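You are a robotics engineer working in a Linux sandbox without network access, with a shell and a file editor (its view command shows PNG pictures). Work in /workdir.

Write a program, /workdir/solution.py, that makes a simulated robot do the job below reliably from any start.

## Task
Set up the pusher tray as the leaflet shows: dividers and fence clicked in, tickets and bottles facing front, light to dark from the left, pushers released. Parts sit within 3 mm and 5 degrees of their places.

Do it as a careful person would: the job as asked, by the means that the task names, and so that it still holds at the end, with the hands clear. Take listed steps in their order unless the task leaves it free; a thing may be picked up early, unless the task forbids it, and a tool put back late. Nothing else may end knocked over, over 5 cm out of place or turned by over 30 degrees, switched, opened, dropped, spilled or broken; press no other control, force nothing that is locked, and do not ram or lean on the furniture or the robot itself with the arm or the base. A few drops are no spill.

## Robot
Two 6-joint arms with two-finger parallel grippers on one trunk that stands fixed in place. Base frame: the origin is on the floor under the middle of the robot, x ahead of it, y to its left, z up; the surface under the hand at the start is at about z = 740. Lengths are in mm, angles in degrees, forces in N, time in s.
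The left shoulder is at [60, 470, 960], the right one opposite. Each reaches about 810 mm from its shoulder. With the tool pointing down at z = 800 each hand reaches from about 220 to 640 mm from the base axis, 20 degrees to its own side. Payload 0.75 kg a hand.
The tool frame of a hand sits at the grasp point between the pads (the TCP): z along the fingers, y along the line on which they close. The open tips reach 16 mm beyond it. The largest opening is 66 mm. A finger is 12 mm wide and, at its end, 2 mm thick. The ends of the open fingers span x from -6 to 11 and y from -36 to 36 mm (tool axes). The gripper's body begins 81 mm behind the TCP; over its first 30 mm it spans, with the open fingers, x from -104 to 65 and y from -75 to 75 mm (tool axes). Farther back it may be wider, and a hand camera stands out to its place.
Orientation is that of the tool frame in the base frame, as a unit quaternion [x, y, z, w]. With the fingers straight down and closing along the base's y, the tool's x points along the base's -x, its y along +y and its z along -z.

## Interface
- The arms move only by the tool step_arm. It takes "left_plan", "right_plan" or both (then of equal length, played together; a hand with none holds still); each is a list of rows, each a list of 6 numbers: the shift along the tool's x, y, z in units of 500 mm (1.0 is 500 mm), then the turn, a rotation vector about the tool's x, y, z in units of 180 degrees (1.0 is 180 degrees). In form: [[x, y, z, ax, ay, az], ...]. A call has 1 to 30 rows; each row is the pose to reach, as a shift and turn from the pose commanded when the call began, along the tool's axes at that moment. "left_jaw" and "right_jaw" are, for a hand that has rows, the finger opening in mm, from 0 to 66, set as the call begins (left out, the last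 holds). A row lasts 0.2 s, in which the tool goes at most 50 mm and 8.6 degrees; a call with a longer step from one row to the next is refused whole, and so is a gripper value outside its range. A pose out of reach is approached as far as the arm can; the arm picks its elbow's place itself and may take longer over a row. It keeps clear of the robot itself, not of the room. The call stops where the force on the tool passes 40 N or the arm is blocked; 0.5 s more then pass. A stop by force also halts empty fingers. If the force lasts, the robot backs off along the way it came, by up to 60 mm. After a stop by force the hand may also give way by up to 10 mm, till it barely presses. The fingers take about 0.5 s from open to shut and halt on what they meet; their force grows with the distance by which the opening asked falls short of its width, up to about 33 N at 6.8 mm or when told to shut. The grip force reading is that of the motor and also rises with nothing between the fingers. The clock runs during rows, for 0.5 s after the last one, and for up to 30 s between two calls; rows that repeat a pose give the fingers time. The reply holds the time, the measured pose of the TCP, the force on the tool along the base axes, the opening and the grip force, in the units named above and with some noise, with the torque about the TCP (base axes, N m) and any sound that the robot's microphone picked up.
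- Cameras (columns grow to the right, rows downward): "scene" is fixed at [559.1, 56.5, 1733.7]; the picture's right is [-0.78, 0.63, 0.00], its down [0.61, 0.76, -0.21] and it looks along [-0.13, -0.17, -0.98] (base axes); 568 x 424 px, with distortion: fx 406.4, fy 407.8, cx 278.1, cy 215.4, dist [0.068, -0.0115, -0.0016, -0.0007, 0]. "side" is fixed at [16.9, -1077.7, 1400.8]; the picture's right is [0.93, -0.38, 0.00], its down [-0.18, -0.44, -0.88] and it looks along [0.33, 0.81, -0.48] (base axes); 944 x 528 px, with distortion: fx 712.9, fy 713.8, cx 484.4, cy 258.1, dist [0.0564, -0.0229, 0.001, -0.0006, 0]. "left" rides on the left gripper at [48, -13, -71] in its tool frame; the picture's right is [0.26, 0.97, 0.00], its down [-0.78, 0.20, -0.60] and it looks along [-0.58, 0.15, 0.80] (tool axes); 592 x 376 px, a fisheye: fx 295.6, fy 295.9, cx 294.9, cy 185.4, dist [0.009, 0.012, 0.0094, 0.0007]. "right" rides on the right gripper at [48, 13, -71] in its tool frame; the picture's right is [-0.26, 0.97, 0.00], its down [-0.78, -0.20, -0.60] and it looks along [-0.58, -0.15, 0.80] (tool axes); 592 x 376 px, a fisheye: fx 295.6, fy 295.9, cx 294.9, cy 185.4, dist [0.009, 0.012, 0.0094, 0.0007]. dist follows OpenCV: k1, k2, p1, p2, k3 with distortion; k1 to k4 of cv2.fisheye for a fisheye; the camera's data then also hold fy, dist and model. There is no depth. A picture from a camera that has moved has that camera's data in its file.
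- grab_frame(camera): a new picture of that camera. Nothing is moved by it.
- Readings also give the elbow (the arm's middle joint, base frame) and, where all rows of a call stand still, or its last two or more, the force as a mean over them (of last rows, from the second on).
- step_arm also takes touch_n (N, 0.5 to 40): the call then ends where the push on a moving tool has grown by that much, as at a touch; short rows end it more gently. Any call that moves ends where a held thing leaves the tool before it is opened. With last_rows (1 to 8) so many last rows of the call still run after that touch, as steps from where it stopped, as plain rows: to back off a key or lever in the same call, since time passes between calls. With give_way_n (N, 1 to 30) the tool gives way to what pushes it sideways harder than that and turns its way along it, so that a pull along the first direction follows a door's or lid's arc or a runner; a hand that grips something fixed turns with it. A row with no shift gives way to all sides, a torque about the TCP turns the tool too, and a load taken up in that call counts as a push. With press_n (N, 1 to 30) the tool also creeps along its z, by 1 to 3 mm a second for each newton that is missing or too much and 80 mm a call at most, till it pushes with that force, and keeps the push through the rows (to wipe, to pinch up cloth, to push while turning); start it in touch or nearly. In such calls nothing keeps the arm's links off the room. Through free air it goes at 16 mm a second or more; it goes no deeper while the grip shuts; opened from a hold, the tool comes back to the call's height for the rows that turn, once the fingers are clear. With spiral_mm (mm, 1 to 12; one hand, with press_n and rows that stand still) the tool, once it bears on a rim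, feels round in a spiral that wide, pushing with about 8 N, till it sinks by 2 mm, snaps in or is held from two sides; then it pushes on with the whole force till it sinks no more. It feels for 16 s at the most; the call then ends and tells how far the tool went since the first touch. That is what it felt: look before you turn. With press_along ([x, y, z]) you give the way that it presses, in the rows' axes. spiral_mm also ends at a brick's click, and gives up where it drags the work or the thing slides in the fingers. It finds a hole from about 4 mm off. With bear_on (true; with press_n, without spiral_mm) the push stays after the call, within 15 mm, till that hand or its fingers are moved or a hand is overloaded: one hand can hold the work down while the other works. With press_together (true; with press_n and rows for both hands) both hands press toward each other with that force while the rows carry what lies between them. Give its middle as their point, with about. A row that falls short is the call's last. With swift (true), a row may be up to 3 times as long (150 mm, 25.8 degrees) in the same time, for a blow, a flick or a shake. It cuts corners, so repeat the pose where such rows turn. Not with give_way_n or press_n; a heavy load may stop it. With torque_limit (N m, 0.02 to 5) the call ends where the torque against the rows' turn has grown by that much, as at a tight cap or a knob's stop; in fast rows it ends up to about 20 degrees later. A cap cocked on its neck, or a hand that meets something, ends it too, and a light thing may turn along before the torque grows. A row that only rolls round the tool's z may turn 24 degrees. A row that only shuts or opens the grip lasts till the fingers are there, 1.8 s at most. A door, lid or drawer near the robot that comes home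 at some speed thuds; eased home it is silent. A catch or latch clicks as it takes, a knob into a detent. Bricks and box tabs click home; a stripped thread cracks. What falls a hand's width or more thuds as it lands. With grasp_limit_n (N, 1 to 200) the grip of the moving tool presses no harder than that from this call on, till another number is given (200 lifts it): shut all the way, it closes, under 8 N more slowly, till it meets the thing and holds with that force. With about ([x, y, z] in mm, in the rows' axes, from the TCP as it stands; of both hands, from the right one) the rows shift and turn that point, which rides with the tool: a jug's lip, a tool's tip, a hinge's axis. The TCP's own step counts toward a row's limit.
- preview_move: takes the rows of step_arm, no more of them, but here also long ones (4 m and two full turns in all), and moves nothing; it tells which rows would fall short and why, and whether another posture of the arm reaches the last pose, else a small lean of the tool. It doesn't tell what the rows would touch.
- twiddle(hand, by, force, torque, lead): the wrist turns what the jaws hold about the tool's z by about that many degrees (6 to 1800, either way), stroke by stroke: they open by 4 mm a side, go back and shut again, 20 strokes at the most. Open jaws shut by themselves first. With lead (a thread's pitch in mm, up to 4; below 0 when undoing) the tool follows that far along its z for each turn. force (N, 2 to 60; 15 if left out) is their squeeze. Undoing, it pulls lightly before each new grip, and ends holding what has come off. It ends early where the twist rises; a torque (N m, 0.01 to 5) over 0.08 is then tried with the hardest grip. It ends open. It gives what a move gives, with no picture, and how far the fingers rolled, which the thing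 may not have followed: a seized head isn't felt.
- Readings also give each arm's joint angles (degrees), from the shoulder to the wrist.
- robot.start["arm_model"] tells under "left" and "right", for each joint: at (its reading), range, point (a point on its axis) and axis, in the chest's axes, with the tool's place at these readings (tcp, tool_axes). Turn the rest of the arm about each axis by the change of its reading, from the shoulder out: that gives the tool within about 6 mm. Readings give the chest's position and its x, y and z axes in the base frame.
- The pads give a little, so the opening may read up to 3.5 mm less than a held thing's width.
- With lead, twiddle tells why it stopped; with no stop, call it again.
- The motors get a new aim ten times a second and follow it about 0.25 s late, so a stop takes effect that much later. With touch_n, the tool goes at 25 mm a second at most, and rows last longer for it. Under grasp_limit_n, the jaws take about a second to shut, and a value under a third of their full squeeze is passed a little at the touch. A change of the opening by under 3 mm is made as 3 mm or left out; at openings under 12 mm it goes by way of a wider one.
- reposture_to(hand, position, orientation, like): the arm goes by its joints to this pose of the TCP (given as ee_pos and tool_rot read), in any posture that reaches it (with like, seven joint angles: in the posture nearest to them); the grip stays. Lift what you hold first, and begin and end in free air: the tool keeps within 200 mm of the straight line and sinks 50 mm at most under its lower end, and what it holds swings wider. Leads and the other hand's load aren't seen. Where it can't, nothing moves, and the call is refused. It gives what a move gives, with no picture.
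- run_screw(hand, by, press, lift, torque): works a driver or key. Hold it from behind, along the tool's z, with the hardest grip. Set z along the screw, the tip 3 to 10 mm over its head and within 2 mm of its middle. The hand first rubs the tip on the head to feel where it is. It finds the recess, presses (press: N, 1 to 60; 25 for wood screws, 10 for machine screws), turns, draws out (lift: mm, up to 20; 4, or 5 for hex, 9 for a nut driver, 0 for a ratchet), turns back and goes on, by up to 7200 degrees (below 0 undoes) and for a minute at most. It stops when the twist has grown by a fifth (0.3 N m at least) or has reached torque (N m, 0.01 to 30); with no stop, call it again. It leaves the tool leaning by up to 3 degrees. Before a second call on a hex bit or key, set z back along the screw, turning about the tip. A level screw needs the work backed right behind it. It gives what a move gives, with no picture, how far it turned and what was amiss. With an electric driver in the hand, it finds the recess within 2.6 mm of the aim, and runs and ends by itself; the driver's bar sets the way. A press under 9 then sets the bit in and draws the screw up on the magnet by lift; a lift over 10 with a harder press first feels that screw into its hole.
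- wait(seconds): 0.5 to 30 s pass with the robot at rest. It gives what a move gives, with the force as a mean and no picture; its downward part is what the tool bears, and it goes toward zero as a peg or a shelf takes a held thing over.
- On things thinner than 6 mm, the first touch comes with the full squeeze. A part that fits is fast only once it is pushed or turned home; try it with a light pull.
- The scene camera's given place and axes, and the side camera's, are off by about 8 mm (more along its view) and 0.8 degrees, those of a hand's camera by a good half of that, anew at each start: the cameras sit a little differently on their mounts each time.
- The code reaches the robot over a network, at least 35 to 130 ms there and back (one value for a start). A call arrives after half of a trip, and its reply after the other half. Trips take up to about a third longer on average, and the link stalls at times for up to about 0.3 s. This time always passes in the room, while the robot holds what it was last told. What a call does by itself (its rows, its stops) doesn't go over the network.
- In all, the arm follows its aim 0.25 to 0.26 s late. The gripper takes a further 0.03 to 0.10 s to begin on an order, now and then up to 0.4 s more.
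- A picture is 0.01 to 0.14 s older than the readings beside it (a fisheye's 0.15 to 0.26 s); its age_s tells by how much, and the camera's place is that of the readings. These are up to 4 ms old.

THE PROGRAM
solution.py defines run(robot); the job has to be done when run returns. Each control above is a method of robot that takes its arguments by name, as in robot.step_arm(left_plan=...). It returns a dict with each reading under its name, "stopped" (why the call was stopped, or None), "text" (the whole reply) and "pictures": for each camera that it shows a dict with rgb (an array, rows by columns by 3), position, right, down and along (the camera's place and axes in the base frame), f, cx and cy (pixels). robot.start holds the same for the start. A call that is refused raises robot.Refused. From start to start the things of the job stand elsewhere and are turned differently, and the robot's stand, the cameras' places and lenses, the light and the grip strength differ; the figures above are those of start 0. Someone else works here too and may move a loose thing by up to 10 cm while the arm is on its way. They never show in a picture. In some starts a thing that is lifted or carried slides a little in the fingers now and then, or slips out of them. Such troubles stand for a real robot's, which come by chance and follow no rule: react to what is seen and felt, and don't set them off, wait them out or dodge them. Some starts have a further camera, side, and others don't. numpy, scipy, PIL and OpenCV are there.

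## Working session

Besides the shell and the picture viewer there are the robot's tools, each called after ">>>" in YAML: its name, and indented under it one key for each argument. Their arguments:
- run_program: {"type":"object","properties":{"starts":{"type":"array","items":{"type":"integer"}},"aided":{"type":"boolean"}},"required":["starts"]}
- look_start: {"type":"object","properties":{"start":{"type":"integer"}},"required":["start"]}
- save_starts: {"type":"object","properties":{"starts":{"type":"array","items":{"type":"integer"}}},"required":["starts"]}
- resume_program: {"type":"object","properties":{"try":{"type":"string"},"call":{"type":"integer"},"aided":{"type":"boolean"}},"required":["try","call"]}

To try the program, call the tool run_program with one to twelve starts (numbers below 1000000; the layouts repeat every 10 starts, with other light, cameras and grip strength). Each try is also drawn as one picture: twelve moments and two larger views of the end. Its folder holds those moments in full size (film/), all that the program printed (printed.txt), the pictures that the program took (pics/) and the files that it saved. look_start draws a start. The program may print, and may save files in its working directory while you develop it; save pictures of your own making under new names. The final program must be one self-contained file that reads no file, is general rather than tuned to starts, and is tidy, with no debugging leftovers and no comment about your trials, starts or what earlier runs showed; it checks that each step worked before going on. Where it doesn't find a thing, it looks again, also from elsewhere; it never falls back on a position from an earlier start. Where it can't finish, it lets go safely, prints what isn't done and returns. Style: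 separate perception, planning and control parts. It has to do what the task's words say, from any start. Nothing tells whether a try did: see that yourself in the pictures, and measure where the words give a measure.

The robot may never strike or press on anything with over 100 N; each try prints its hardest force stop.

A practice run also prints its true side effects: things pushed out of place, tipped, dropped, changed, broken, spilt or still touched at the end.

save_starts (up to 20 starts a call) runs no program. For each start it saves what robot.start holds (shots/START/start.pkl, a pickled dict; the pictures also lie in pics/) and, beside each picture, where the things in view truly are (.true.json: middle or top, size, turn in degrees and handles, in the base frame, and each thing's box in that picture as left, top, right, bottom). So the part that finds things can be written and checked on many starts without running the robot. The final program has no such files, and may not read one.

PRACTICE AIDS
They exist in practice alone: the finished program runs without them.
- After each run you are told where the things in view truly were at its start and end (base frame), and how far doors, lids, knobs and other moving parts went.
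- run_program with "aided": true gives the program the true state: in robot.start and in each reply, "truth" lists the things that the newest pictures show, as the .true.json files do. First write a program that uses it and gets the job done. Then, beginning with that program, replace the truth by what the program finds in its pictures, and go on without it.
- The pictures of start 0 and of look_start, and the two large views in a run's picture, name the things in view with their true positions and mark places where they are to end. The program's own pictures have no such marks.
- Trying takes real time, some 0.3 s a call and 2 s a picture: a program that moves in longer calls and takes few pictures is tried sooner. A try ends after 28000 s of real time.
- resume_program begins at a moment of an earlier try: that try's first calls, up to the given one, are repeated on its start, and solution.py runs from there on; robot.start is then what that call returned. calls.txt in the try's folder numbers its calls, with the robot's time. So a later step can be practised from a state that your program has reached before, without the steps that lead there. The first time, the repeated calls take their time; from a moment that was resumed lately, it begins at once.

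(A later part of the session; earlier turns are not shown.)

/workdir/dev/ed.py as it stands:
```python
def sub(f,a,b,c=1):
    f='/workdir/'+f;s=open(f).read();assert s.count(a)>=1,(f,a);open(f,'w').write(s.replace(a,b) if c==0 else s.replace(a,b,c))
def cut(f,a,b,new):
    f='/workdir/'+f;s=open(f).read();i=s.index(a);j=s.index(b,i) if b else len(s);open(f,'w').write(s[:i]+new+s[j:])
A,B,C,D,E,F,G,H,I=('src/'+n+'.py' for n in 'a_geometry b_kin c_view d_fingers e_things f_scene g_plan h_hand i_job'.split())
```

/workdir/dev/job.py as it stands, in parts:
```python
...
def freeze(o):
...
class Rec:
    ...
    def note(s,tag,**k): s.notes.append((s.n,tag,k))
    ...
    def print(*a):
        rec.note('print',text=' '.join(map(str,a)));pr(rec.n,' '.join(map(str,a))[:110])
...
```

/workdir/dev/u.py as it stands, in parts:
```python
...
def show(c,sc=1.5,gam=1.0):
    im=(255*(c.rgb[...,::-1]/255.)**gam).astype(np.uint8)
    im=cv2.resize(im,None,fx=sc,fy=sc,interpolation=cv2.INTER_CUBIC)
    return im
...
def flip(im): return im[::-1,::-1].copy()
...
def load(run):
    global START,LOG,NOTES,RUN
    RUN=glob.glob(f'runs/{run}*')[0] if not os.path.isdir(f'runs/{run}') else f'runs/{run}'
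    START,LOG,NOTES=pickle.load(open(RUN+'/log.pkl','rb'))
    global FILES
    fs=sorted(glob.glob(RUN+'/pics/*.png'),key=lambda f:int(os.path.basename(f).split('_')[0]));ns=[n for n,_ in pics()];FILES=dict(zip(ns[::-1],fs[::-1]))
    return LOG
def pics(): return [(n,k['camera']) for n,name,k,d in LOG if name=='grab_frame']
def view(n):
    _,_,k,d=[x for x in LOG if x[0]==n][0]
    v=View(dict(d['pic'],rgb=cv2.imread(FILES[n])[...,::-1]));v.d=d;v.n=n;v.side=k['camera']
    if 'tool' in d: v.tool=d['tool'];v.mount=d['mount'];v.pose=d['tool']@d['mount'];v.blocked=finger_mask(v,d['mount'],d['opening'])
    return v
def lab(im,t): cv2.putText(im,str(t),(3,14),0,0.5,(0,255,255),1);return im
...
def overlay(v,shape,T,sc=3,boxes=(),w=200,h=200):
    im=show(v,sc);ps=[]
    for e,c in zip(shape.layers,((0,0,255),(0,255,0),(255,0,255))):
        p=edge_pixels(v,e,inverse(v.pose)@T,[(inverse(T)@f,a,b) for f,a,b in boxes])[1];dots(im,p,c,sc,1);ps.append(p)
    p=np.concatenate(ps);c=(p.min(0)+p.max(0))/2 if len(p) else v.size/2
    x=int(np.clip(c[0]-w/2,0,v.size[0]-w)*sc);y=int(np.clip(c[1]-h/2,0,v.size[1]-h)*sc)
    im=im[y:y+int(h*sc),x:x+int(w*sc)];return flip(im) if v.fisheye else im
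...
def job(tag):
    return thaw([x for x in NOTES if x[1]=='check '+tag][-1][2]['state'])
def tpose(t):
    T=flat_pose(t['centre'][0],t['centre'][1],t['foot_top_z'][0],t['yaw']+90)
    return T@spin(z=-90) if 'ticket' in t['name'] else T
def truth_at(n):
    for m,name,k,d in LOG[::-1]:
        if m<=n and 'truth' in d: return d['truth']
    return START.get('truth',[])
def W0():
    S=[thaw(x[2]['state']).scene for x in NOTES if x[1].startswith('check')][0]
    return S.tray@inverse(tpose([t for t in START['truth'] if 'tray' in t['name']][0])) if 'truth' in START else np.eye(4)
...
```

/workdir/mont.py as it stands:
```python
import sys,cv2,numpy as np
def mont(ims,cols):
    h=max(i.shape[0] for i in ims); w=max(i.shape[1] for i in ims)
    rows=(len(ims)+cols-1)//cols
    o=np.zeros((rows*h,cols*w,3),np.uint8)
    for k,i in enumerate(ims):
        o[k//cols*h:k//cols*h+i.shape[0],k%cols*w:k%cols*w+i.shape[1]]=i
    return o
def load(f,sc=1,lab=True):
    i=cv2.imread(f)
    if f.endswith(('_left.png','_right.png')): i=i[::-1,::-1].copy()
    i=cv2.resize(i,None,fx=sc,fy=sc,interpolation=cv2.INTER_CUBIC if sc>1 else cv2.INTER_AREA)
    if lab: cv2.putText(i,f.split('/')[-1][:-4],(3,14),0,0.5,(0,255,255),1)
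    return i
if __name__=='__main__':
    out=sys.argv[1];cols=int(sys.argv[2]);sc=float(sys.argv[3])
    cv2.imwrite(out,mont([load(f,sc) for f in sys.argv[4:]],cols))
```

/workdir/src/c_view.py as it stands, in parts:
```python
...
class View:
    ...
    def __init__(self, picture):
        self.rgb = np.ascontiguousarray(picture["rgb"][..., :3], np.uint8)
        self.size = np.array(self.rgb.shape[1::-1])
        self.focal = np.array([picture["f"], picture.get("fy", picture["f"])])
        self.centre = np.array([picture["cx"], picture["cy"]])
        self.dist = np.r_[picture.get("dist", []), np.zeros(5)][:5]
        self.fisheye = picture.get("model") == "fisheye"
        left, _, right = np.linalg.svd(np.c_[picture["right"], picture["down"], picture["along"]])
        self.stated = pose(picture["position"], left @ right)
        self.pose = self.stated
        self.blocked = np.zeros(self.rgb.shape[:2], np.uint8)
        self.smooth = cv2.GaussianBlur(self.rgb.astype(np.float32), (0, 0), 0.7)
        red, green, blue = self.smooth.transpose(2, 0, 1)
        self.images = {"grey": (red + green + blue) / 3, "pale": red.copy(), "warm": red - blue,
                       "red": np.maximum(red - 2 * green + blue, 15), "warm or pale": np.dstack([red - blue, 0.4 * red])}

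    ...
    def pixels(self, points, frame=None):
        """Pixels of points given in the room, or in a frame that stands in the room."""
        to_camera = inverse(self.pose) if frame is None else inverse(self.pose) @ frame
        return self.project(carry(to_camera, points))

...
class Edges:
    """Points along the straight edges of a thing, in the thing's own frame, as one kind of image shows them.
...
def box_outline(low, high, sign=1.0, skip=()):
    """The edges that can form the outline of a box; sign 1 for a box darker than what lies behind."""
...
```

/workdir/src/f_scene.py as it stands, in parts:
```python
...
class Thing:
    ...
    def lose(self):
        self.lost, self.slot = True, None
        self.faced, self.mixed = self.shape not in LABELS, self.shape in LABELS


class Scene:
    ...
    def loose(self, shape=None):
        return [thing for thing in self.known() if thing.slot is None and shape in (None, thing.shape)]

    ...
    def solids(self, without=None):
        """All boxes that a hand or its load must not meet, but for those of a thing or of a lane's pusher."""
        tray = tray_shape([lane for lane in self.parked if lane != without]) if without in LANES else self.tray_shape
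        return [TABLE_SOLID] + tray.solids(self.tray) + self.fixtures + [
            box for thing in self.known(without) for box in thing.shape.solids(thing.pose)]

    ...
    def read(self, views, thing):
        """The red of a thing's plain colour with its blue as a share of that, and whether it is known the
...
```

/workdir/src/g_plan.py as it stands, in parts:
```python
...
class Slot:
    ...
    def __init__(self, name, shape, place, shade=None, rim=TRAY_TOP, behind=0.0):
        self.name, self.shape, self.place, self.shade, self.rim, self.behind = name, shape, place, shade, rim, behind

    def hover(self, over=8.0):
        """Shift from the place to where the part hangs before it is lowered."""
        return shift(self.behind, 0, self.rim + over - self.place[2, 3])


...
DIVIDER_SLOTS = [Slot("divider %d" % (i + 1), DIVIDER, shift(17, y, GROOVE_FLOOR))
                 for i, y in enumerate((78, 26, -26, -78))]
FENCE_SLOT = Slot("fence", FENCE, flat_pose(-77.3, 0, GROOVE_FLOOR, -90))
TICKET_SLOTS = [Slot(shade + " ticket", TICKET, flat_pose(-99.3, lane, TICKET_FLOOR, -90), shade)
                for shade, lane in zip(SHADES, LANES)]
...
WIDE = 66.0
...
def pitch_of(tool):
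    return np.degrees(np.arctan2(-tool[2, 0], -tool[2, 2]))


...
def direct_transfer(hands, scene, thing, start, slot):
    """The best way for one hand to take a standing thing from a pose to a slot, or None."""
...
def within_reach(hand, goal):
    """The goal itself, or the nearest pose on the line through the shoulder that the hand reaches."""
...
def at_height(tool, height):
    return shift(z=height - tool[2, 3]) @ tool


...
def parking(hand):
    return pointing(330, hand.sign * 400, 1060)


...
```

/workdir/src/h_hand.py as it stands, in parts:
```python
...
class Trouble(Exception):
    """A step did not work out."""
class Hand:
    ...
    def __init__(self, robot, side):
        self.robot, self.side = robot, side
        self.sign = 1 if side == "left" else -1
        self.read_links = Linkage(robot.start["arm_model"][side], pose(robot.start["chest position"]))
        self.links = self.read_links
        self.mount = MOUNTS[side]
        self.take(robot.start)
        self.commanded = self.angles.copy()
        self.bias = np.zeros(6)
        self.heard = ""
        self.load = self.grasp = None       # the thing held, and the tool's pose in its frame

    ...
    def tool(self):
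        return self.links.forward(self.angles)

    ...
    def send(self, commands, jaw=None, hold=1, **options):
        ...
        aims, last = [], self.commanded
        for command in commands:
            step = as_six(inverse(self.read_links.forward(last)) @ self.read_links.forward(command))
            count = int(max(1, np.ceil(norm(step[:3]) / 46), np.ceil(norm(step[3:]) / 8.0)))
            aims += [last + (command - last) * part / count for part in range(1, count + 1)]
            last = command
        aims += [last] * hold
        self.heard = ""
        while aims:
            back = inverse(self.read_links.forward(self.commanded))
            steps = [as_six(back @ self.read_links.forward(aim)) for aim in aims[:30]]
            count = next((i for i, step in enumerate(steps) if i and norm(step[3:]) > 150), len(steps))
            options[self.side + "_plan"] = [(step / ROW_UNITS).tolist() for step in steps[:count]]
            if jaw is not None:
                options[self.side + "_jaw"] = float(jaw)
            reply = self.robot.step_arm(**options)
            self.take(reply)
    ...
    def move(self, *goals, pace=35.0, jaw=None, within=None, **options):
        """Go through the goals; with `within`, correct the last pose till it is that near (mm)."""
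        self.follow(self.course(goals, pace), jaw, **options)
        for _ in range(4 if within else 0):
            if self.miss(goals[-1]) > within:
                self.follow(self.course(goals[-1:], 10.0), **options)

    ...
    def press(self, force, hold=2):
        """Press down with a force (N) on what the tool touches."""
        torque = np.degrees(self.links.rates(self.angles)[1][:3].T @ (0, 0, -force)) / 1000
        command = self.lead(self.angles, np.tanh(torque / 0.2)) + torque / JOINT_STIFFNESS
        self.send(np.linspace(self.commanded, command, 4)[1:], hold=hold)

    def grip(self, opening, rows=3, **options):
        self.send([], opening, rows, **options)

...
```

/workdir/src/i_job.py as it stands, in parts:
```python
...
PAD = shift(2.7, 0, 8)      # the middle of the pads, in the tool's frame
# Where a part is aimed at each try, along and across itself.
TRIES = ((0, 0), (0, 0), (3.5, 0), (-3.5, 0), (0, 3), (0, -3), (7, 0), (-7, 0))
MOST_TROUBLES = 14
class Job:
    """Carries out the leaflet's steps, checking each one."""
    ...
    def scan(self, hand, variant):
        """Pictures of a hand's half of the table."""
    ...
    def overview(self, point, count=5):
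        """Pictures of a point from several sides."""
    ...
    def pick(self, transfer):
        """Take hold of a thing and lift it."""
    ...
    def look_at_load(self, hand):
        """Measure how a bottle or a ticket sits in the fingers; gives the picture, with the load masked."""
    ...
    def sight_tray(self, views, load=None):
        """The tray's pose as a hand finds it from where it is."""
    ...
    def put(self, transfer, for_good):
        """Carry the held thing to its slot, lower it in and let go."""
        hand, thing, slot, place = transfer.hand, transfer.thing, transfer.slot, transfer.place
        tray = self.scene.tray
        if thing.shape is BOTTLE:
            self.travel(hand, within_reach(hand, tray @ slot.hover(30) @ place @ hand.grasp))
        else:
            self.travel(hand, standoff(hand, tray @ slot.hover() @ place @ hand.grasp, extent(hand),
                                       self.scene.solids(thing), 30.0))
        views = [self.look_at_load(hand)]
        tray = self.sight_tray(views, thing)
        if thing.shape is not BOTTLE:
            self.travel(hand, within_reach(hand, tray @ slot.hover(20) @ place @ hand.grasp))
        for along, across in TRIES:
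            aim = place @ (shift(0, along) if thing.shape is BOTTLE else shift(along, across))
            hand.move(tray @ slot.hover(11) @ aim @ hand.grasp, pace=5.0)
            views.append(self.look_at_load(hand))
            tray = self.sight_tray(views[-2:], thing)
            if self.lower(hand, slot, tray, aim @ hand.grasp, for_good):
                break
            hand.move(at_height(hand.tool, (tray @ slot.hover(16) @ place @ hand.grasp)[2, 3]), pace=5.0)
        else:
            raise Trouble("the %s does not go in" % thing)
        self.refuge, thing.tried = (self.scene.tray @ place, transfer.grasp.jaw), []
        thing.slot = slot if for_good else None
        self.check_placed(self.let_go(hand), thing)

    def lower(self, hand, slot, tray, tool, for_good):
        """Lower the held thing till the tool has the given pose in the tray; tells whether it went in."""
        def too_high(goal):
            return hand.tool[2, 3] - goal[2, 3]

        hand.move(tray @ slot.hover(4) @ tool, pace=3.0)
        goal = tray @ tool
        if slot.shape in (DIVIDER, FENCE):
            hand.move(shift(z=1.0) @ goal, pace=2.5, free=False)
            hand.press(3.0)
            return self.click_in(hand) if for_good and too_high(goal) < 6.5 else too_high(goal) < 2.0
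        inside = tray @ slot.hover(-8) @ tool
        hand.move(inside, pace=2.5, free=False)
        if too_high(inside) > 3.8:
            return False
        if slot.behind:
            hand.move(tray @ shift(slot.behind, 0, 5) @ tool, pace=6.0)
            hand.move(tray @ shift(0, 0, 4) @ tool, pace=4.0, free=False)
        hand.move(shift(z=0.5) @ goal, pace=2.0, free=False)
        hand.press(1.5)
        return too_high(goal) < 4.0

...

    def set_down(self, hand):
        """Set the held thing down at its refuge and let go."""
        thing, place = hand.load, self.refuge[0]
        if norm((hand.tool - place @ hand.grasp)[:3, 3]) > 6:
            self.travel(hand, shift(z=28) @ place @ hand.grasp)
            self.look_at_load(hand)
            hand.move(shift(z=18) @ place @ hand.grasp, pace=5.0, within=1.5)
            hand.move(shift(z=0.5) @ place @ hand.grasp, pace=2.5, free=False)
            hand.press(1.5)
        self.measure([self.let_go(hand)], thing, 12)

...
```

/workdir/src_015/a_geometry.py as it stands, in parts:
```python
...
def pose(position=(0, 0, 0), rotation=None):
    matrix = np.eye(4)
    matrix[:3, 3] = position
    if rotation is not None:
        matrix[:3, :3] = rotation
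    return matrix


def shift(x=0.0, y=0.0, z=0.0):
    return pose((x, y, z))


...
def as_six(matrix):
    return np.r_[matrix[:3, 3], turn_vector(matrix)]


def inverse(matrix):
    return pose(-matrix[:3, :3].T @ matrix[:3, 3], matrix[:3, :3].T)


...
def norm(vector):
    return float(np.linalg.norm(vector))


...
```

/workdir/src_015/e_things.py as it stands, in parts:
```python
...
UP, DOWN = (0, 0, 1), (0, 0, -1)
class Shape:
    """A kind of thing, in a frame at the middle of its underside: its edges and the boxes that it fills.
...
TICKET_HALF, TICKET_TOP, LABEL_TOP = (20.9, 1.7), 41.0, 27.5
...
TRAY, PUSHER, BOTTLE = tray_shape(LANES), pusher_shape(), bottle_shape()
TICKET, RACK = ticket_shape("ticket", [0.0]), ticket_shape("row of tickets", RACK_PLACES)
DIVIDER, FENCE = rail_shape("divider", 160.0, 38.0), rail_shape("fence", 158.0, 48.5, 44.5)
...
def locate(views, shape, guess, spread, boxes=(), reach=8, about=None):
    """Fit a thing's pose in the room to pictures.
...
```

```bash
cd /workdir && cat > dev/n5.py <<'X'
exec(open('/workdir/dev/u.py').read())
for r,ns in (('015_start68',[330,335,342,277,282,303,308]),('014_start48',[446,448]),('015_start53',[591,593,258,287]),('015_start57',[252,257,318,323])):
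    load(r);W=W0()
    for n,t,k in NOTES:
        if t=='fit' and n in ns and k['by'][0]=='look_at_load':
            ns.remove(n);v=view(n);sh=TICKET if k['shape']=='ticket' else BOTTLE
            c=[W@tpose(x) for x in truth_at(n) if k['shape'] in x['name']];T=min(c,key=lambda T:norm((T-k['pose'])[:3,3]));o=[]
            for dz in (0,4,8,12):
                f=locate([v],sh,shift(z=-dz)@k['guess'],(1.5,.4,2,.4,1.5,2 if sh is BOTTLE else .4),(),8,v.tool@PAD)
                o.append('%.2f/%d (%.1f %.1f)'%(f.share,f.looked_for,*(inverse(T)@f.pose)[[0,2],3]))
            print(r[-2:],n,k['shape'][:3],'guess %.1f was %.1f |'%((inverse(T)@k['guess'])[2,3],(inverse(T)@k['pose'])[2,3]),' '.join(o))
load('015_start68');W=W0();ims=[]
for n in (308,330,335):
    k=[k for m,t,k in NOTES if m==n and t=='fit'][0];ims.append(overlay(view(n),TICKET,k['pose'],2.5,w=220,h=260))
cv2.imwrite('v/a.png',mont(ims,3))
X
python3 dev/n5.py
```

```text
68 282 tic guess -0.2 was 0.1 | 0.62/21 (-0.4 0.1) 0.29/24 (-0.4 -4.1) 0.26/27 (-0.3 -8.1) 0.26/27 (-0.3 -12.1)
68 303 tic guess -1.5 was -0.6 | 0.68/22 (1.0 -0.7) 0.52/23 (0.9 -4.9) 0.28/25 (0.4 -9.3) 0.26/27 (0.3 -13.3)
68 308 tic guess -0.3 was 0.3 | 0.81/21 (0.7 0.4) 0.48/23 (0.7 -4.0) 0.28/25 (0.7 -8.2) 0.27/26 (0.6 -12.2)
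68 330 tic guess 5.6 was 4.6 | 0.59/22 (-0.2 4.7) 0.75/24 (0.1 1.4) 0.50/24 (0.1 -2.1) 0.28/25 (-0.0 -6.3)
68 335 tic guess 3.8 was 3.5 | 0.83/23 (-0.6 3.5) 0.79/24 (0.1 0.8) 0.27/26 (-0.4 -4.1) 0.27/26 (-0.4 -8.2)
68 342 tic guess 3.7 was 3.9 | 0.78/23 (-0.2 4.0) 0.46/24 (0.1 0.2) 0.28/25 (-0.2 -4.2) 0.26/27 (-0.3 -8.3)
48 446 bot guess 6.9 was 7.1 | 0.41/76 (0.9 7.1) 0.86/73 (0.5 1.0) 0.80/74 (0.6 0.8) 0.46/74 (0.9 -4.4)
48 448 bot guess 1.3 was 1.4 | 0.90/73 (0.6 1.4) 0.51/74 (0.7 -1.2) 0.44/72 (0.9 -6.3) 0.41/73 (0.8 -10.6)
53 258 tic guess 1.3 was 1.5 | 1.00/15 (0.7 1.5) 0.41/17 (0.7 -2.7) 0.35/20 (0.8 -6.7) 0.30/23 (0.7 -10.7)
53 287 tic guess -0.1 was 0.1 | 0.86/14 (0.3 0.0) 0.44/16 (0.4 -4.0) 0.37/19 (0.3 -8.0) 0.33/21 (0.2 -12.0)
53 591 bot guess 9.0 was 9.1 | 0.50/82 (0.9 9.1) 0.78/88 (1.1 1.8) 0.85/88 (1.2 1.1) 0.86/90 (0.5 0.1)
53 593 bot guess 1.5 was 0.9 | 0.83/89 (0.1 1.0) 0.77/90 (-0.1 0.4) 0.57/94 (1.0 -5.9) 0.41/97 (1.0 -10.1)
57 257 tic guess 0.6 was 0.9 | 0.81/16 (0.4 0.9) 0.59/17 (0.4 -3.1) 0.37/19 (0.4 -7.3) 0.35/20 (0.3 -11.3)
57 323 tic guess 1.6 was 1.5 | 0.88/17 (0.2 1.5) 0.67/21 (0.5 -1.3) 0.30/23 (0.3 -6.3) 0.29/24 (0.3 -10.3)
```

View /workdir/v/a.png

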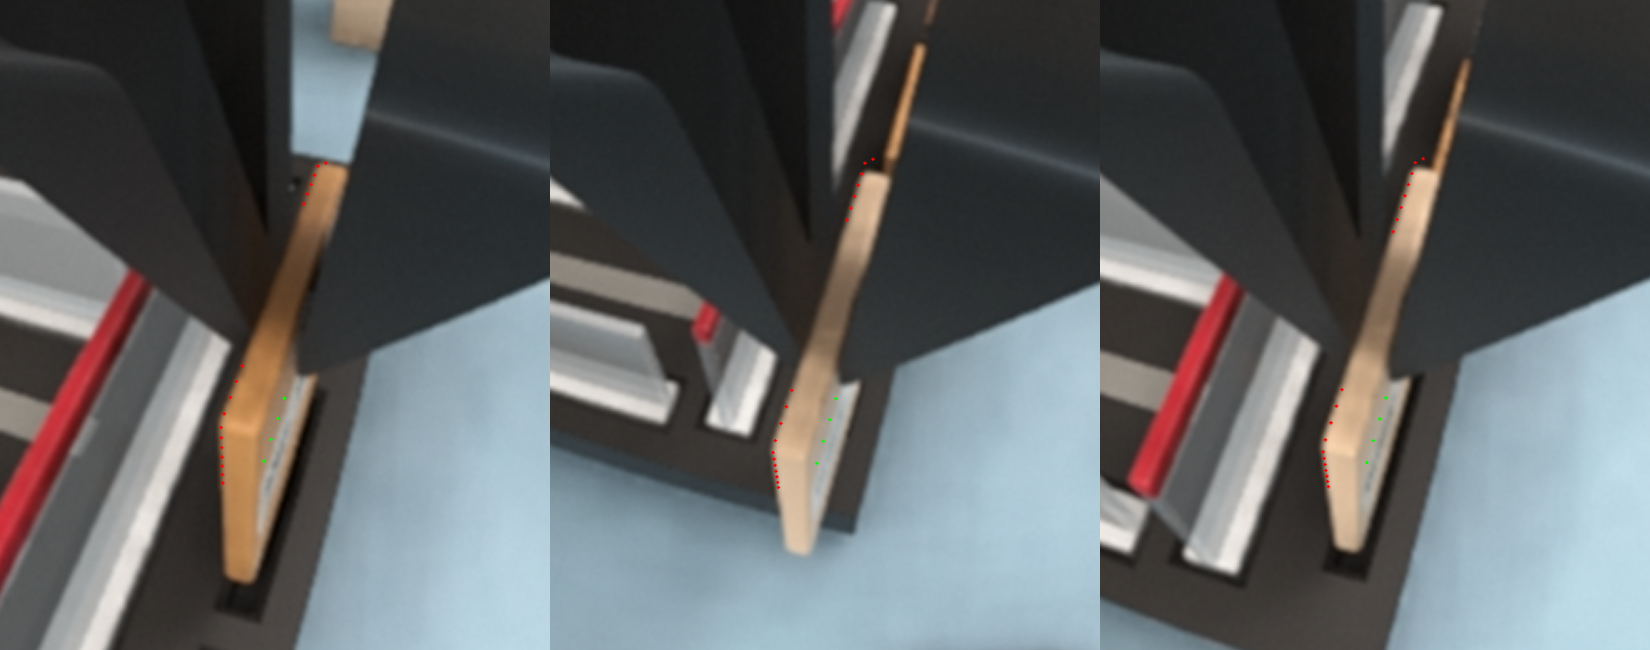

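```bash
cd /workdir && python3 - <<'X'
exec(open('/workdir/dev/u.py').read())
load('015_start68');W=W0();ims=[]
j=job('end');ns=[n for n,c in pics()][-4:]
for n in ns+[55]:
    v=view(n);T=j.scene.tray@TICKET_SLOTS[1].place if n>55 else [W@tpose(x) for x in truth_at(n) if 'ticket' in x['name']][1]
    ims.append(overlay(v,TICKET,T,4,w=130,h=90))
cv2.imwrite('v/a.png',mont(ims,3))
print([t for t in START['truth'] if 'ticket' in t['name']][0])
X
```

```text
Traceback (most recent call last):
  File "<stdin>", line 5, in <module>
  File "<string>", line 28, in view
KeyError: 'pic'
```

View /workdir/v/a.png

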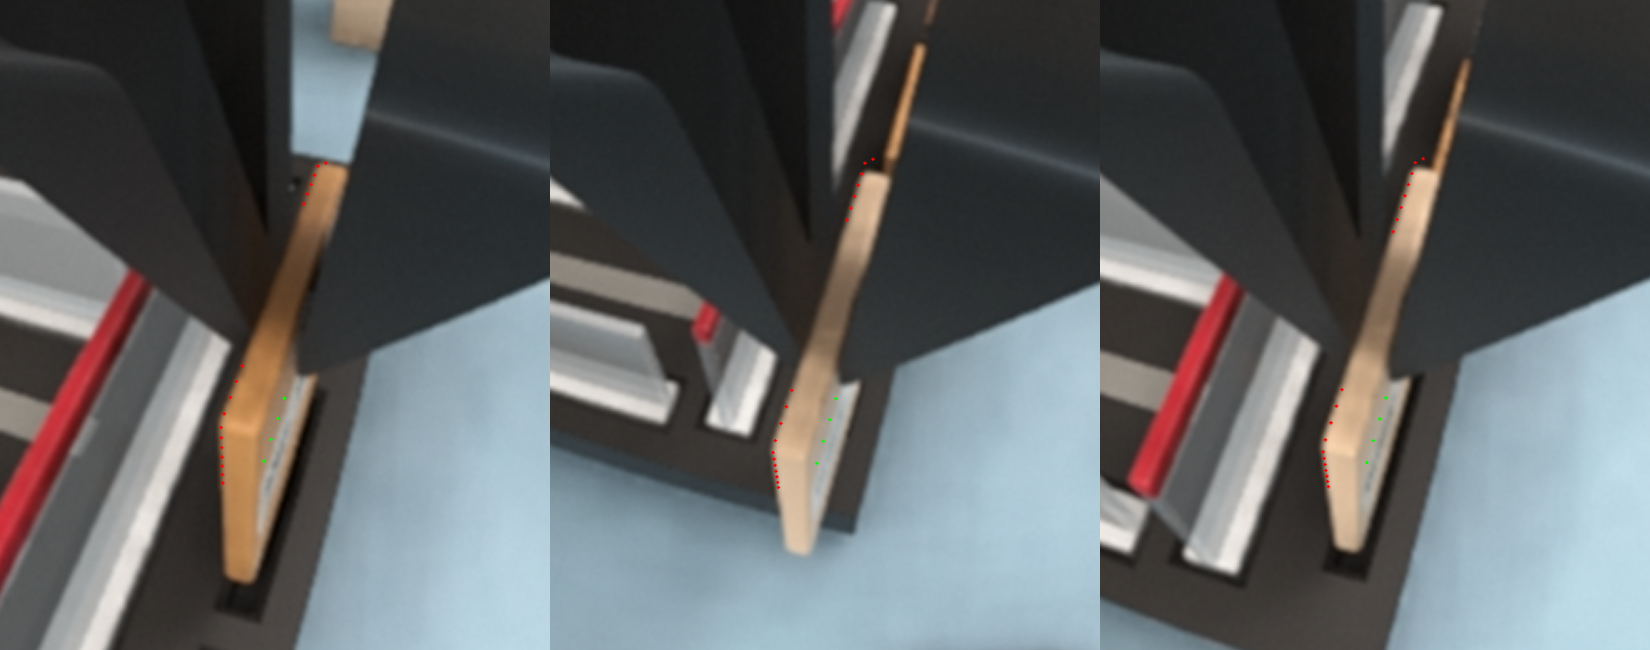

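```bash
cd /workdir && cat build.py dev/x1.py dev/x2.py; PYTHONPATH=dev python3 - <<'X'
from ed import *
cut(I,'''        for along, across in TRIES:
            aim = place''','''        self.refuge, thing.tried =''','''        highest = 0.0
        for along, across in TRIES:
            aim = place @ (shift(0, along) if thing.shape is BOTTLE else shift(along, across))
            hand.move(tray @ slot.hover(11) @ aim @ hand.grasp, pace=5.0)
            views.append(self.look_at_load(hand))
            tray = self.sight_tray(views[-2:], thing)
            excess = self.lower(hand, slot, tray, aim @ hand.grasp)
            # A part that has slid down in the fingers stops too high; it is in if it sinks lower than at other tries.
            if self.click_in(hand) if for_good and slot.clicks else excess < max(slot.play, highest - 4):
                break
            highest = max(highest, excess)
            hand.move(at_height(hand.tool, (tray @ slot.hover(16) @ place @ hand.grasp)[2, 3]), pace=5.0)
        else:
            raise Trouble("the %s does not go in" % thing)
''')
cut(I,'''    def lower(self, hand''','''    def set_down(self, hand):''','''    def lower(self, hand, slot, tray, tool):
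        """Lower the held thing toward a pose of the tool in the tray; tells by how much it stops too high."""
        goal, inside = tray @ tool, tray @ slot.hover(-8) @ tool
        hand.heard = ""
        hand.move(tray @ slot.hover(4) @ tool, pace=3.0)
        if not slot.clicks:
            hand.move(inside, pace=2.5, free=False)
        if slot.clicks or hand.tool[2, 3] < inside[2, 3] + 3.8:
            if slot.behind:
                hand.move(tray @ shift(slot.behind, 0, 5) @ tool, pace=6.0)
                hand.move(tray @ shift(0, 0, 4) @ tool, pace=4.0, free=False)
            hand.move(shift(z=0.8) @ goal, pace=2.2, free=False)
        hand.press(3.0 if slot.clicks else 1.5)
        return hand.tool[2, 3] - goal[2, 3]

    def click_in(self, hand):
        """Press harder and harder on a rail; tells whether it was heard to snap in."""
        for force in (8.0, 14.0, 20.0, 25.0):
            if "snap" not in hand.heard:
                hand.press(force)
        return "snap" in hand.heard

''')
sub(H,'''        self.heard = ""
        while aims:''','''        while aims:''')
sub(G,'''        self.name, self.shape, self.place, self.shade, self.rim, self.behind = name, shape, place, shade, rim, behind
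''','''        self.name, self.shape, self.place, self.shade, self.rim, self.behind = name, shape, place, shade, rim, behind
        self.clicks = shape in (DIVIDER, FENCE)
        self.play = 2.0 if self.clicks else 6.5     # a part that stops less than this too high is in
''')
sub(I,'''TRIES = ((0, 0), (0, 0), (3.5, 0), (-3.5, 0), (0, 3), (0, -3), (7, 0), (-7, 0))''','''TRIES = ((0, 0), (0, 0), (-2.5, 0), (2.5, 0), (0, -2), (0, 2), (-6, 0), (0, 0), (6, 0))''')
X
sed -i "s/    wrapm(Job,'lower',None.*/    wrapm(Job,'lower',None,lambda j,r,h,s,*a,**k:r<(6.5 if s.clicks else 4) or print('high',s.name,round(r,1)))/" dev/job.py; sed -n '/def put/,/def lower/p' src/i_job.py | tail -22
```

```text
"""build.py -> final; build.py dev [run tag] [extra.py]"""
import sys,glob,pickle,base64
src=''.join(open(f).read() for f in sorted(glob.glob('/workdir/src/*.py')))
a=sys.argv[1:]
if a:
    src+=open('/workdir/dev/job.py').read()
    if a[-1].endswith('.py'): src+='\n'+open(a.pop()).read()
    if len(a)>1:
        notes=pickle.load(open(f'/workdir/runs/{a[1]}/log.pkl','rb'))[2]
        n,_,k=[x for x in notes if x[1]=='check '+a[2]][-1]
        src+=f'\nRESUME=({n},{base64.b64encode(k["state"])!r})\n';print('resume at',n)
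compile(src,'s','exec');open('/workdir/solution.py','w').write(src)
def experiment(rb):
    J=Job(rb)
    for h in J.hands: h.bias=np.zeros(6)
    def put(self,transfer,grasp,for_good):
        hand, thing, slot, place = transfer.hand, transfer.thing, transfer.slot, transfer.place
        tray, views = self.scene.tray, []
        post = standoff(hand, tray @ slot.hover() @ place @ grasp, self.extent(hand, thing, grasp), self.scene.solids(thing), 30.0)
        self.travel(hand, post, thing, grasp)
        grasp, tray = self.sight(hand, thing, grasp, views, tray)
        self.travel(hand, tray @ slot.hover(18) @ place @ grasp, thing, grasp)
        hand.move(tray @ slot.hover() @ place @ grasp, pace=5.0)
        grasp, tray = self.sight(hand, thing, grasp, views, tray)
        rel=lambda: as_six(inverse(tray@slot.place)@hand.tool@inverse(grasp)@inverse(place)@slot.place)
        for du,dv in [(0,0),(0,0),(1.5,0),(-1.5,0),(3,0),(-3,0),(4.5,0),(-4.5,0),(0,1.5),(0,-1.5),(0,2.5),(0,-2.5),(0,3.5),(0,-3.5)]:
            T=tray@shift(du,dv)
            hand.move(T @ slot.hover(9) @ place @ grasp, pace=5.0)
            hand.move(T @ slot.hover(4) @ place @ grasp, pace=3.0);a=rel()
            hand.move(T@shift(z=1.0) @ place@grasp, pace=2.5, free=False);b=rel()
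            hand.lean(np.array([0,0,-3.]),hold=2);c=rel()
            print(du,dv,'hover',a[:3].round(1),'land',b.round(1),'lean',c[:3].round(1),hand.heard)
            hand.move(shift(z=12)@hand.tool,pace=4.)
        raise SystemExit
    Job.put=put
    try: J.fill(SLOTS[0])
    except SystemExit: pass
def experiment(rb):
    J=Job(rb)
    for h in J.hands: h.bias=np.zeros(6)
    J.carry_out()
        tray = self.sight_tray(views, thing)
        if thing.shape is not BOTTLE:
            self.travel(hand, within_reach(hand, tray @ slot.hover(20) @ place @ hand.grasp))
        highest = 0.0
        for along, across in TRIES:
            aim = place @ (shift(0, along) if thing.shape is BOTTLE else shift(along, across))
            hand.move(tray @ slot.hover(11) @ aim @ hand.grasp, pace=5.0)
            views.append(self.look_at_load(hand))
            tray = self.sight_tray(views[-2:], thing)
            excess = self.lower(hand, slot, tray, aim @ hand.grasp)
            # A part that has slid down in the fingers stops too high; it is in if it sinks lower than at other tries.
            if self.click_in(hand) if for_good and slot.clicks else excess < max(slot.play, highest - 4):
                break
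            highest = max(highest, excess)
            hand.move(at_height(hand.tool, (tray @ slot.hover(16) @ place @ hand.grasp)[2, 3]), pace=5.0)
        else:
            raise Trouble("the %s does not go in" % thing)
        self.refuge, thing.tried = (self.scene.tray @ place, transfer.grasp.jaw), []
        thing.slot = slot if for_good else None
        self.check_placed(self.let_go(hand), thing)

    def lower(self, hand, slot, tray, tool):
```

```bash
cd /workdir && PYTHONPATH=dev python3 - <<'X'
from ed import *
sub(I,'excess < max(slot.play, highest - 4):','excess < np.clip(highest - 4, slot.play, 14):')
X
cat > dev/x3.py <<'X'
def drop(J,thing,slot,up,move=(0,0)):
    t=direct_transfer([J.hands[0]],J.scene,thing,thing.pose,slot);h=t.hand
    J.pick(t);h.move(shift(*move,up-25)@h.tool,pace=10.)
    h.load=None;h.grip(20.);thing.lose();h.move(within_reach(h,shift(z=60)@h.tool))
    print('dropped',thing,h.tool[:3,3].round())
def experiment(rb):
    J=Job(rb);S=J.scene
    D=sorted(S.loose(DIVIDER),key=lambda t:t.pose[1,3]);T=S.loose(TICKET)
    drop(J,D[0],DIVIDER_SLOTS[0],30);drop(J,D[2],DIVIDER_SLOTS[0],60);drop(J,D[3],DIVIDER_SLOTS[0],100)
    drop(J,S.loose(FENCE)[0],FENCE_SLOT,70)
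    drop(J,T[0],TICKET_SLOTS[0],28);drop(J,T[1],TICKET_SLOTS[0],50);drop(J,T[2],TICKET_SLOTS[0],60,(25,-25))
    h=J.hands[0];h.move(parking(h),jaw=WIDE)
    rb.note('check dropped',state=freeze(J))
    J.overview(np.array([480,150,760.]));J.overview(np.array([330,150,760.]));J.scan(h,0)
X
python3 build.py dev 015_start55 'divider 4' dev/x3.py
```

```text
resume at 74
```

>>> resume_program:
  try: "015_start55"
  call: 74
  aided: true

```text
start 55: the program ran to its end; ended at 327 s after 118 calls; force stops 0; side effects: none; picture: runs/016_start55/film.png
truly, at the start (base frame, mm): pusher tray middle [406.0, -64.0, 749.0], turned -82.0 degrees; ivory price ticket middle [316.0, 162.0, 766.0], turned -97.0 degrees; flat ivory foundation bottle middle [333.0, -217.0, 787.0], turned -59.0 degrees; flat ivory foundation bottle middle [435.0, -412.0, 787.0], turned -80.0 degrees; flat ivory foundation bottle middle [473.0, -318.0, 787.0], turned -81.0 degrees; tan price ticket middle [308.0, 93.0, 766.0], turned -97.0 degrees; flat tan foundation bottle middle [347.0, -315.0, 787.0], turned -121.0 degrees; flat tan foundation bottle middle [430.0, -217.0, 787.0], turned -91.0 degrees; flat tan foundation bottle middle [494.0, -390.0, 787.0], turned -73.0 degrees; cocoa price ticket middle [324.0, 232.0, 766.0], turned -97.0 degrees; flat cocoa foundation bottle middle [276.0, -282.0, 787.0], turned -82.0 degrees; flat cocoa foundation bottle middle [408.0, -342.0, 787.0], turned -80.0 degrees; flat cocoa foundation bottle middle [484.0, -213.0, 787.0], turned -92.0 degrees; lane divider middle [561.0, 278.0, 759.0], turned -67.0 degrees; lane divider middle [542.0, 199.0, 759.0], turned -91.0 degrees; lane divider middle [540.0, 149.0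, 759.0], turned -89.0 degrees
truly, at the end (base frame, mm): pusher tray middle [406.0, -64.0, 749.0], turned -82.0 degrees; ivory price ticket middle [314.0, 155.0, 773.0], turned -96.0 degrees; flat ivory foundation bottle middle [333.0, -217.0, 787.0], turned -59.0 degrees; flat ivory foundation bottle middle [435.0, -412.0, 787.0], turned -80.0 degrees; flat ivory foundation bottle middle [473.0, -318.0, 787.0], turned -81.0 degrees; tan price ticket middle [335.0, 68.0, 761.0], turned -97.0 degrees; flat tan foundation bottle middle [347.0, -315.0, 787.0], turned -121.0 degrees; flat tan foundation bottle middle [430.0, -217.0, 787.0], turned -91.0 degrees; flat tan foundation bottle middle [494.0, -390.0, 787.0], turned -73.0 degrees; cocoa price ticket middle [323.0, 232.0, 766.0], turned -97.0 degrees; flat cocoa foundation bottle middle [276.0, -282.0, 787.0], turned -82.0 degrees; flat cocoa foundation bottle middle [408.0, -342.0, 787.0], turned -80.0 degrees; flat cocoa foundation bottle middle [484.0, -213.0, 787.0], turned -92.0 degrees; lane divider middle [560.0, 279.0, 759.0], turned -67.0 degrees; lane divider middle [543.0, 201.0, 759.0], turned -90.0 degrees; lane divider middle [540.0, 149.0, 759.0], turned -89.0 degrees
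87 dropped divider [566. 116. 869.]
99 dropped divider [542. 203. 896.]
111 dropped divider [560. 281. 937.]
123 dropped fence [389. 202. 913.]
135 dropped cocoa ticket [323. 232. 878.]
147 dropped ivory ticket [316. 163. 903.]
159 dropped tan ticket [333.  71. 911.]
calls 192 cpu 5
```

View /workdir/runs/016_start55/film.png

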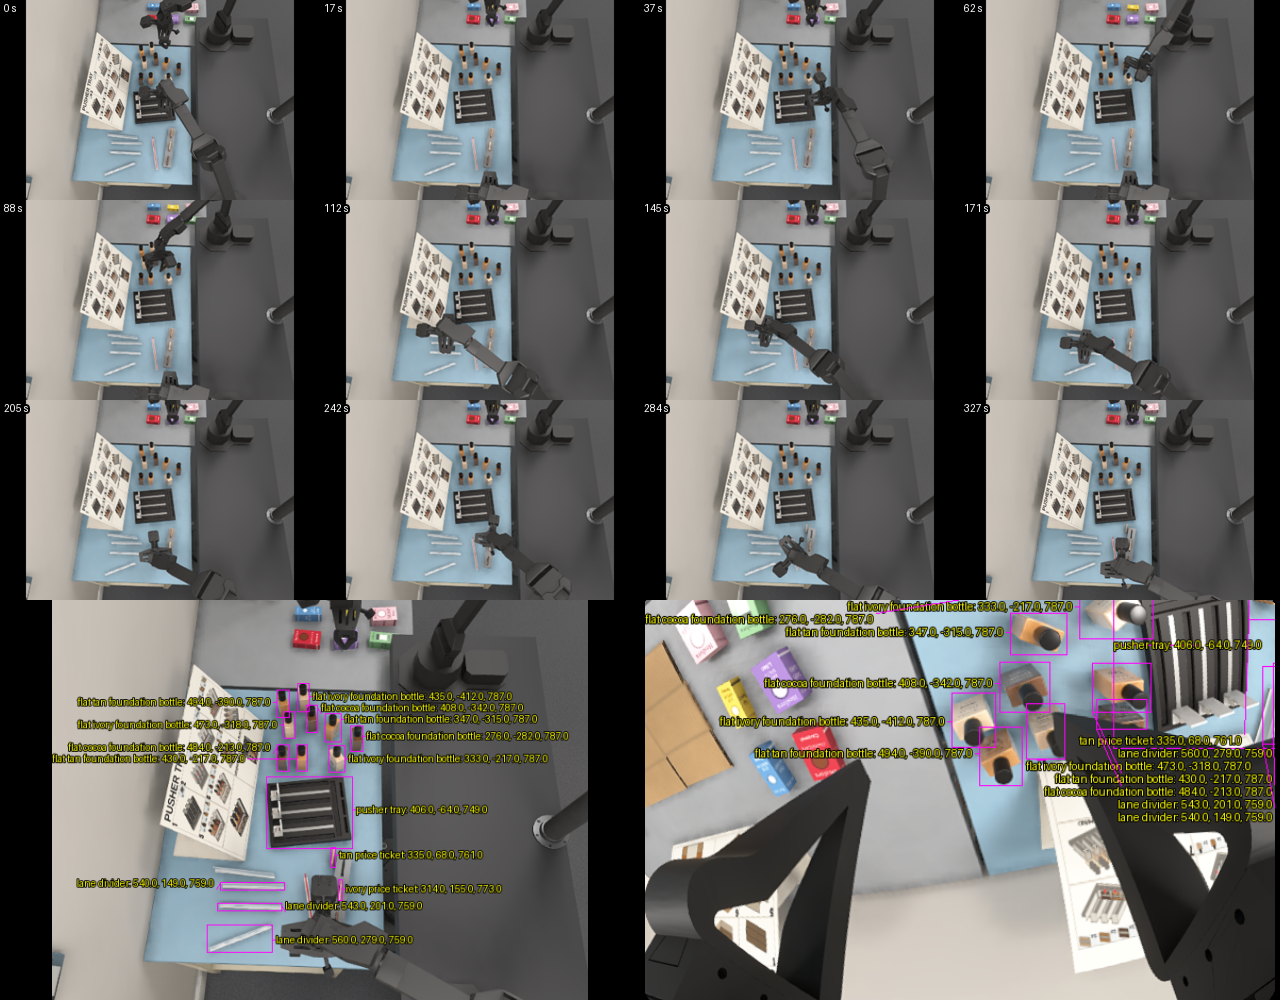

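```bash
cd /workdir && python3 - <<'X'
exec(open('/workdir/dev/u.py').read())
for r in sorted(glob.glob('runs/01[1-5]_start*')):
    try: load(os.path.basename(r))
    except Exception: continue
    for i,(n,name,k,d) in enumerate(LOG):
        if d.get('stopped') and 'force on the tool' not in d['stopped']:
            s='left' if 'left_plan' in k else 'right'
            print(r,n,d['stopped'][:200],len(k[s+'_plan']))
            for m,nm,kk,dd in LOG[i-3:i+1]:
                if nm=='step_arm': print('    ',m,dd['time_s'],dd['stack'][2:5],dd[s+'_ee_pos'],dd[s+'_gripper_width'],dd.get('heard',''))
            p=[x for x in NOTES if x[1]=='pick' and x[0]<n][-1][2];print('    from',p['thing'],p['pose'][:3,3],'pitch',round(pitch_of(p['grasp'])))
            for m,nm,kk,dd in LOG[i:i+14]:
                if 'truth' in dd:
                    o=[(t['centre'],t['yaw']) for t in dd['truth'] if 'bottle' in t['name'] and t['centre'][2]<780]
                    if o: print('    lies',o);break
X
```

```text
runs/013_start45 500 stopped in row 6 (right hand): the held thing left the tool; the commanded pose is now the measured one 6
     497 796.2 ['follow', 'move', 'w'] [351.3, -318.0, 854.2] 33.9 
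     498 798.0 ['follow', 'move', 'w'] [351.1, -315.9, 832.2] 33.9 
     499 799.7 ['grip', 'pick', 'w'] [350.5, -315.9, 831.4] 20.9 
     500 802.0 ['follow', 'move', 'w'] [351.0, -316.8, 856.9] 0.0 
    from tan bottle [ 347.11 -311.59  740.  ] pitch 0
runs/013_start48 380 stopped in row 5 (right hand): the held thing left the tool; the commanded pose is now the measured one 6
     377 636.6 ['follow', 'move', 'w'] [406.8, -207.3, 832.7] 33.8 
     378 638.4 ['grip', 'pick', 'w'] [406.8, -207.5, 832.5] 20.8 
     379 640.2 ['follow', 'move', 'w'] [406.8, -207.5, 855.9] 20.8 
     380 643.2 ['follow', 'move', 'w'] [406.9, -207.3, 926.3] 0.0 
    from tan bottle [ 408.35 -209.98  740.  ] pitch 10
runs/015_start53 517 stopped in row 4 (right hand): the held thing left the tool; the commanded pose is now the measured one 6
     514 799.7 ['move', 'w', 'pick'] [587.2, -369.7, 833.8] 33.8 
     515 801.4 ['pick', 'w', 'advance'] [586.9, -369.9, 833.3] 20.9 
     516 803.2 ['move', 'w', 'pick'] [588.2, -370.3, 858.9] 20.9 
     517 805.6 ['move', 'w', 'travel'] [588.3, -370.9, 921.8] 0.0 
    from tan bottle [ 591.38 -366.17  740.  ] pitch 5
    lies [([592.0, -447.0, 762.0], 118.0)]
```

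```bash
cd /workdir && python3 - <<'X'
exec(open('/workdir/dev/u.py').read())
load('016_start55');ns=[n for n,c in pics() if n>160];print(ns);ims=[]
for n in ns[5:10]+ns[10:11]:
    v=view(n);c=v.pixels(np.array([320,140,765.]));im=show(v,2.5);x=int(np.clip(c[0]-120,0,352)*2.5);y=int(np.clip(c[1]-80,0,216)*2.5)
    ims.append(lab(flip(im[y:y+400,x:x+600]),n))
cv2.imwrite('v/a.png',mont(ims,3))
X
```

```text
[162, 164, 166, 169, 171, 173, 175, 177, 180, 182, 184, 186, 188, 190, 192]
```

View /workdir/v/a.png

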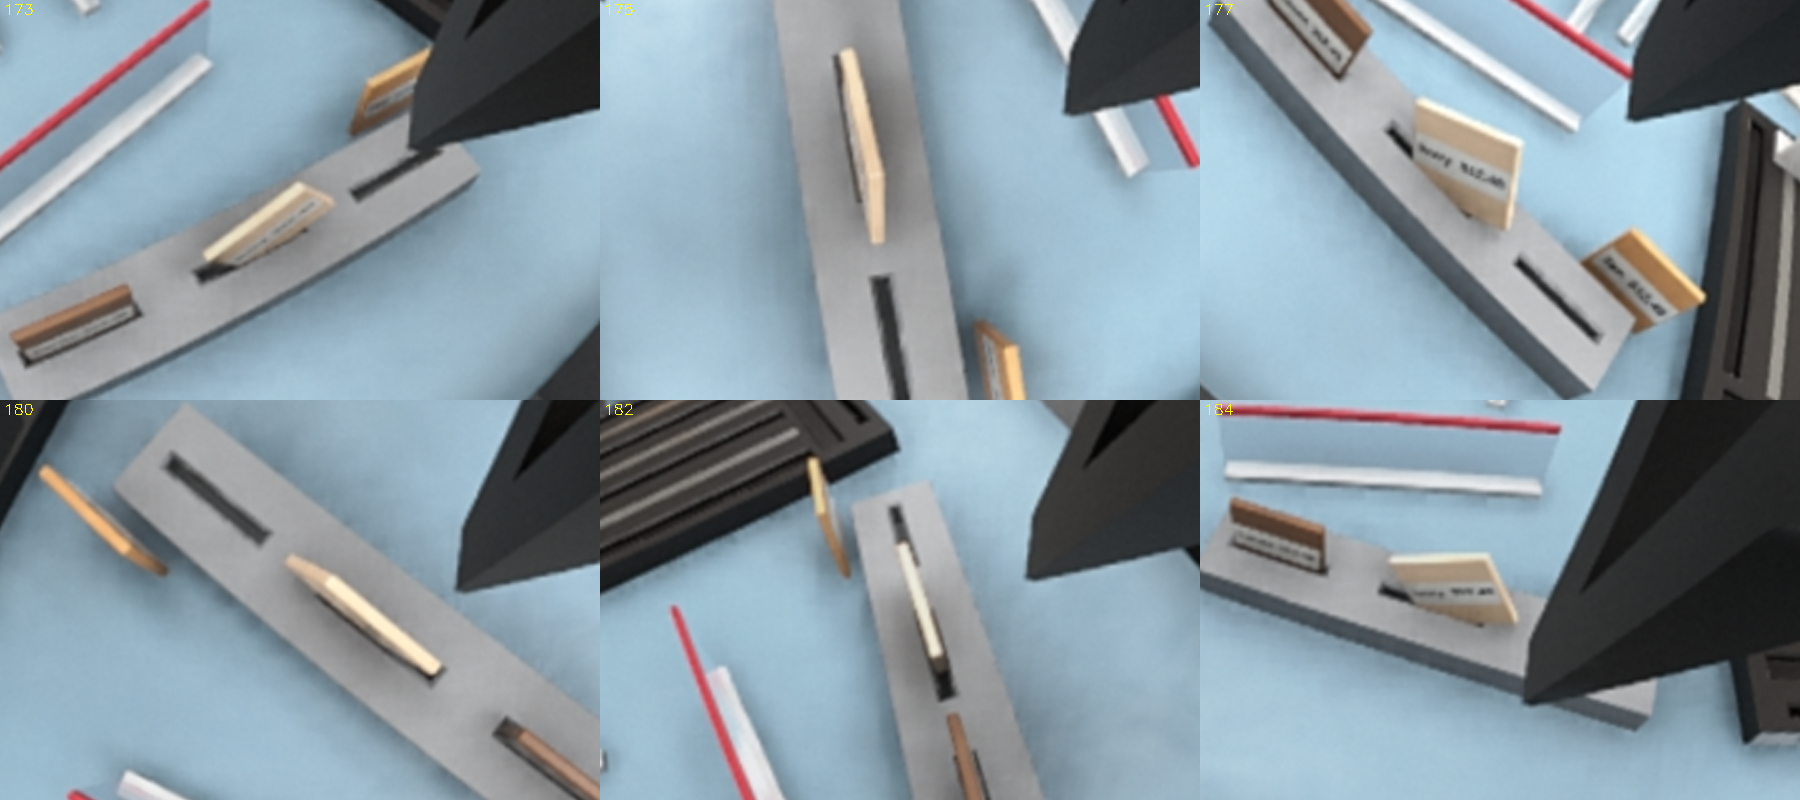

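```bash
cd /workdir && cat > dev/n6.py <<'X'
exec(open('/workdir/dev/u.py').read())
def whole(lo):
    (l,h)=TICKET_HALF
    out=box_outline((-l,-h,0),(l,h,TICKET_TOP),-1)
    lab=[((3-l,-h,z),(l-3,-h,z),d,[(0,-1,0)]) for z,d in((LABEL_TOP,UP),(lo,DOWN))]
    return Shape('ticket',[Edges('warm or pale',out,2.0),Edges('warm',lab,3.0)],[((-l,-h,0),(l,h,TICKET_TOP))],12.,{0:(3,),1:(2,4),4:(16,)})
NEW=whole(14.5);res={}
for r in sys.argv[1:]:
    load(r);W=W0();j=job('end');P=[n for n,c in pics()]
    for n,t,k in NOTES:
        if t=='fit' and k['shape']=='ticket' and (k['by'][0]=='look_at_load' or k['by'][1] in('measure','check_placed')):
            by=k['by'][0] if k['by'][0]!='measure' else k['by'][1]+str(k['views']);i=P.index(n);V=[view(m) for m in P[i+1-k['views']:i+1]]
            c=[W@tpose(x) for x in truth_at(n) if 'ticket' in x['name']];T=min(c,key=lambda T:norm((T-k['pose'])[:3,3]))
            if by=='look_at_load': f=locate(V,NEW,k['guess'],(2,.4,2,.4,1.5,.4),(),8,V[0].tool@PAD)
            else:
                sp={'measure1':(4,4,1.5,.5,.5,3.2),'measure2':(1.7,1.7,1.5,.5,.5,1.3)}.get(by,(3,1.5,3,1,5,1))
                f=locate(V,NEW,k['guess'],sp,j.scene.fixtures[1:]+TRAY.solids(j.scene.tray)[-1:],12 if by=='measure1' else 5)
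            res.setdefault(by,[]).append(np.r_[k['share'],f.share,as_six(inverse(T)@k['pose']),as_six(inverse(T)@f.pose)])
for by,v in res.items():
    v=np.array(v);print(by,len(v),'share',v[:,:2].mean(0),v[:,:2].min(0));print('  old',v[:,2:8].mean(0),v[:,2:8].std(0));print('  new',v[:,8:].mean(0),v[:,8:].std(0))
load('016_start55');W=W0();ims=[]
for n in (177,184,173):
    v=view(n);T=[W@tpose(x) for x in truth_at(n) if 'tan price' in x['name']][0];ims.append(overlay(v,NEW,locate([v],NEW,T,(2,2,2,1,1,1)).pose,6,w=80,h=80))
cv2.imwrite('v/a.png',mont(ims,3))
X
python3 dev/n6.py 015_start5{1,2,3,4,5,6,7,8,9} 015_start6{4,8}
```

```text
measure1 45 share [0.91 0.74] [0.65 0.55]
  old [ 0.61 -0.11 -0.04  0.    0.    0.2 ] [0.94 1.23 0.27 0.05 0.02 0.43]
  new [ 0.56 -0.17 -0.02 -0.02 -0.    0.27] [0.93 1.17 0.27 0.06 0.02 0.53]
measure2 38 share [0.84 0.7 ] [0.48 0.47]
  old [ 0.69 -0.4  -0.09 -0.02  0.02  0.21] [0.88 1.04 0.54 0.13 0.05 0.43]
  new [ 0.74 -0.37 -0.15 -0.05  0.02  0.3 ] [0.84 1.03 0.56 0.13 0.05 0.48]
look_at_load 94 share [0.81 0.78] [0.59 0.52]
  old [0.3  0.24 0.62 0.05 0.01 0.09] [0.72 0.52 1.1  0.18 0.46 0.29]
  new [ 0.04  0.05  0.57 -0.09 -0.01  0.07] [0.74 0.52 1.28 0.21 0.33 0.3 ]
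check_placed1 38 share [0.92 0.76] [0.69 0.51]
  old [ 0.27  0.25  0.13 -0.16  0.19 -0.01] [0.96 0.49 0.54 0.29 0.77 0.27]
  new [ 0.35  0.22  0.06 -0.17  0.06 -0.04] [0.94 0.48 0.62 0.34 0.81 0.29]
```

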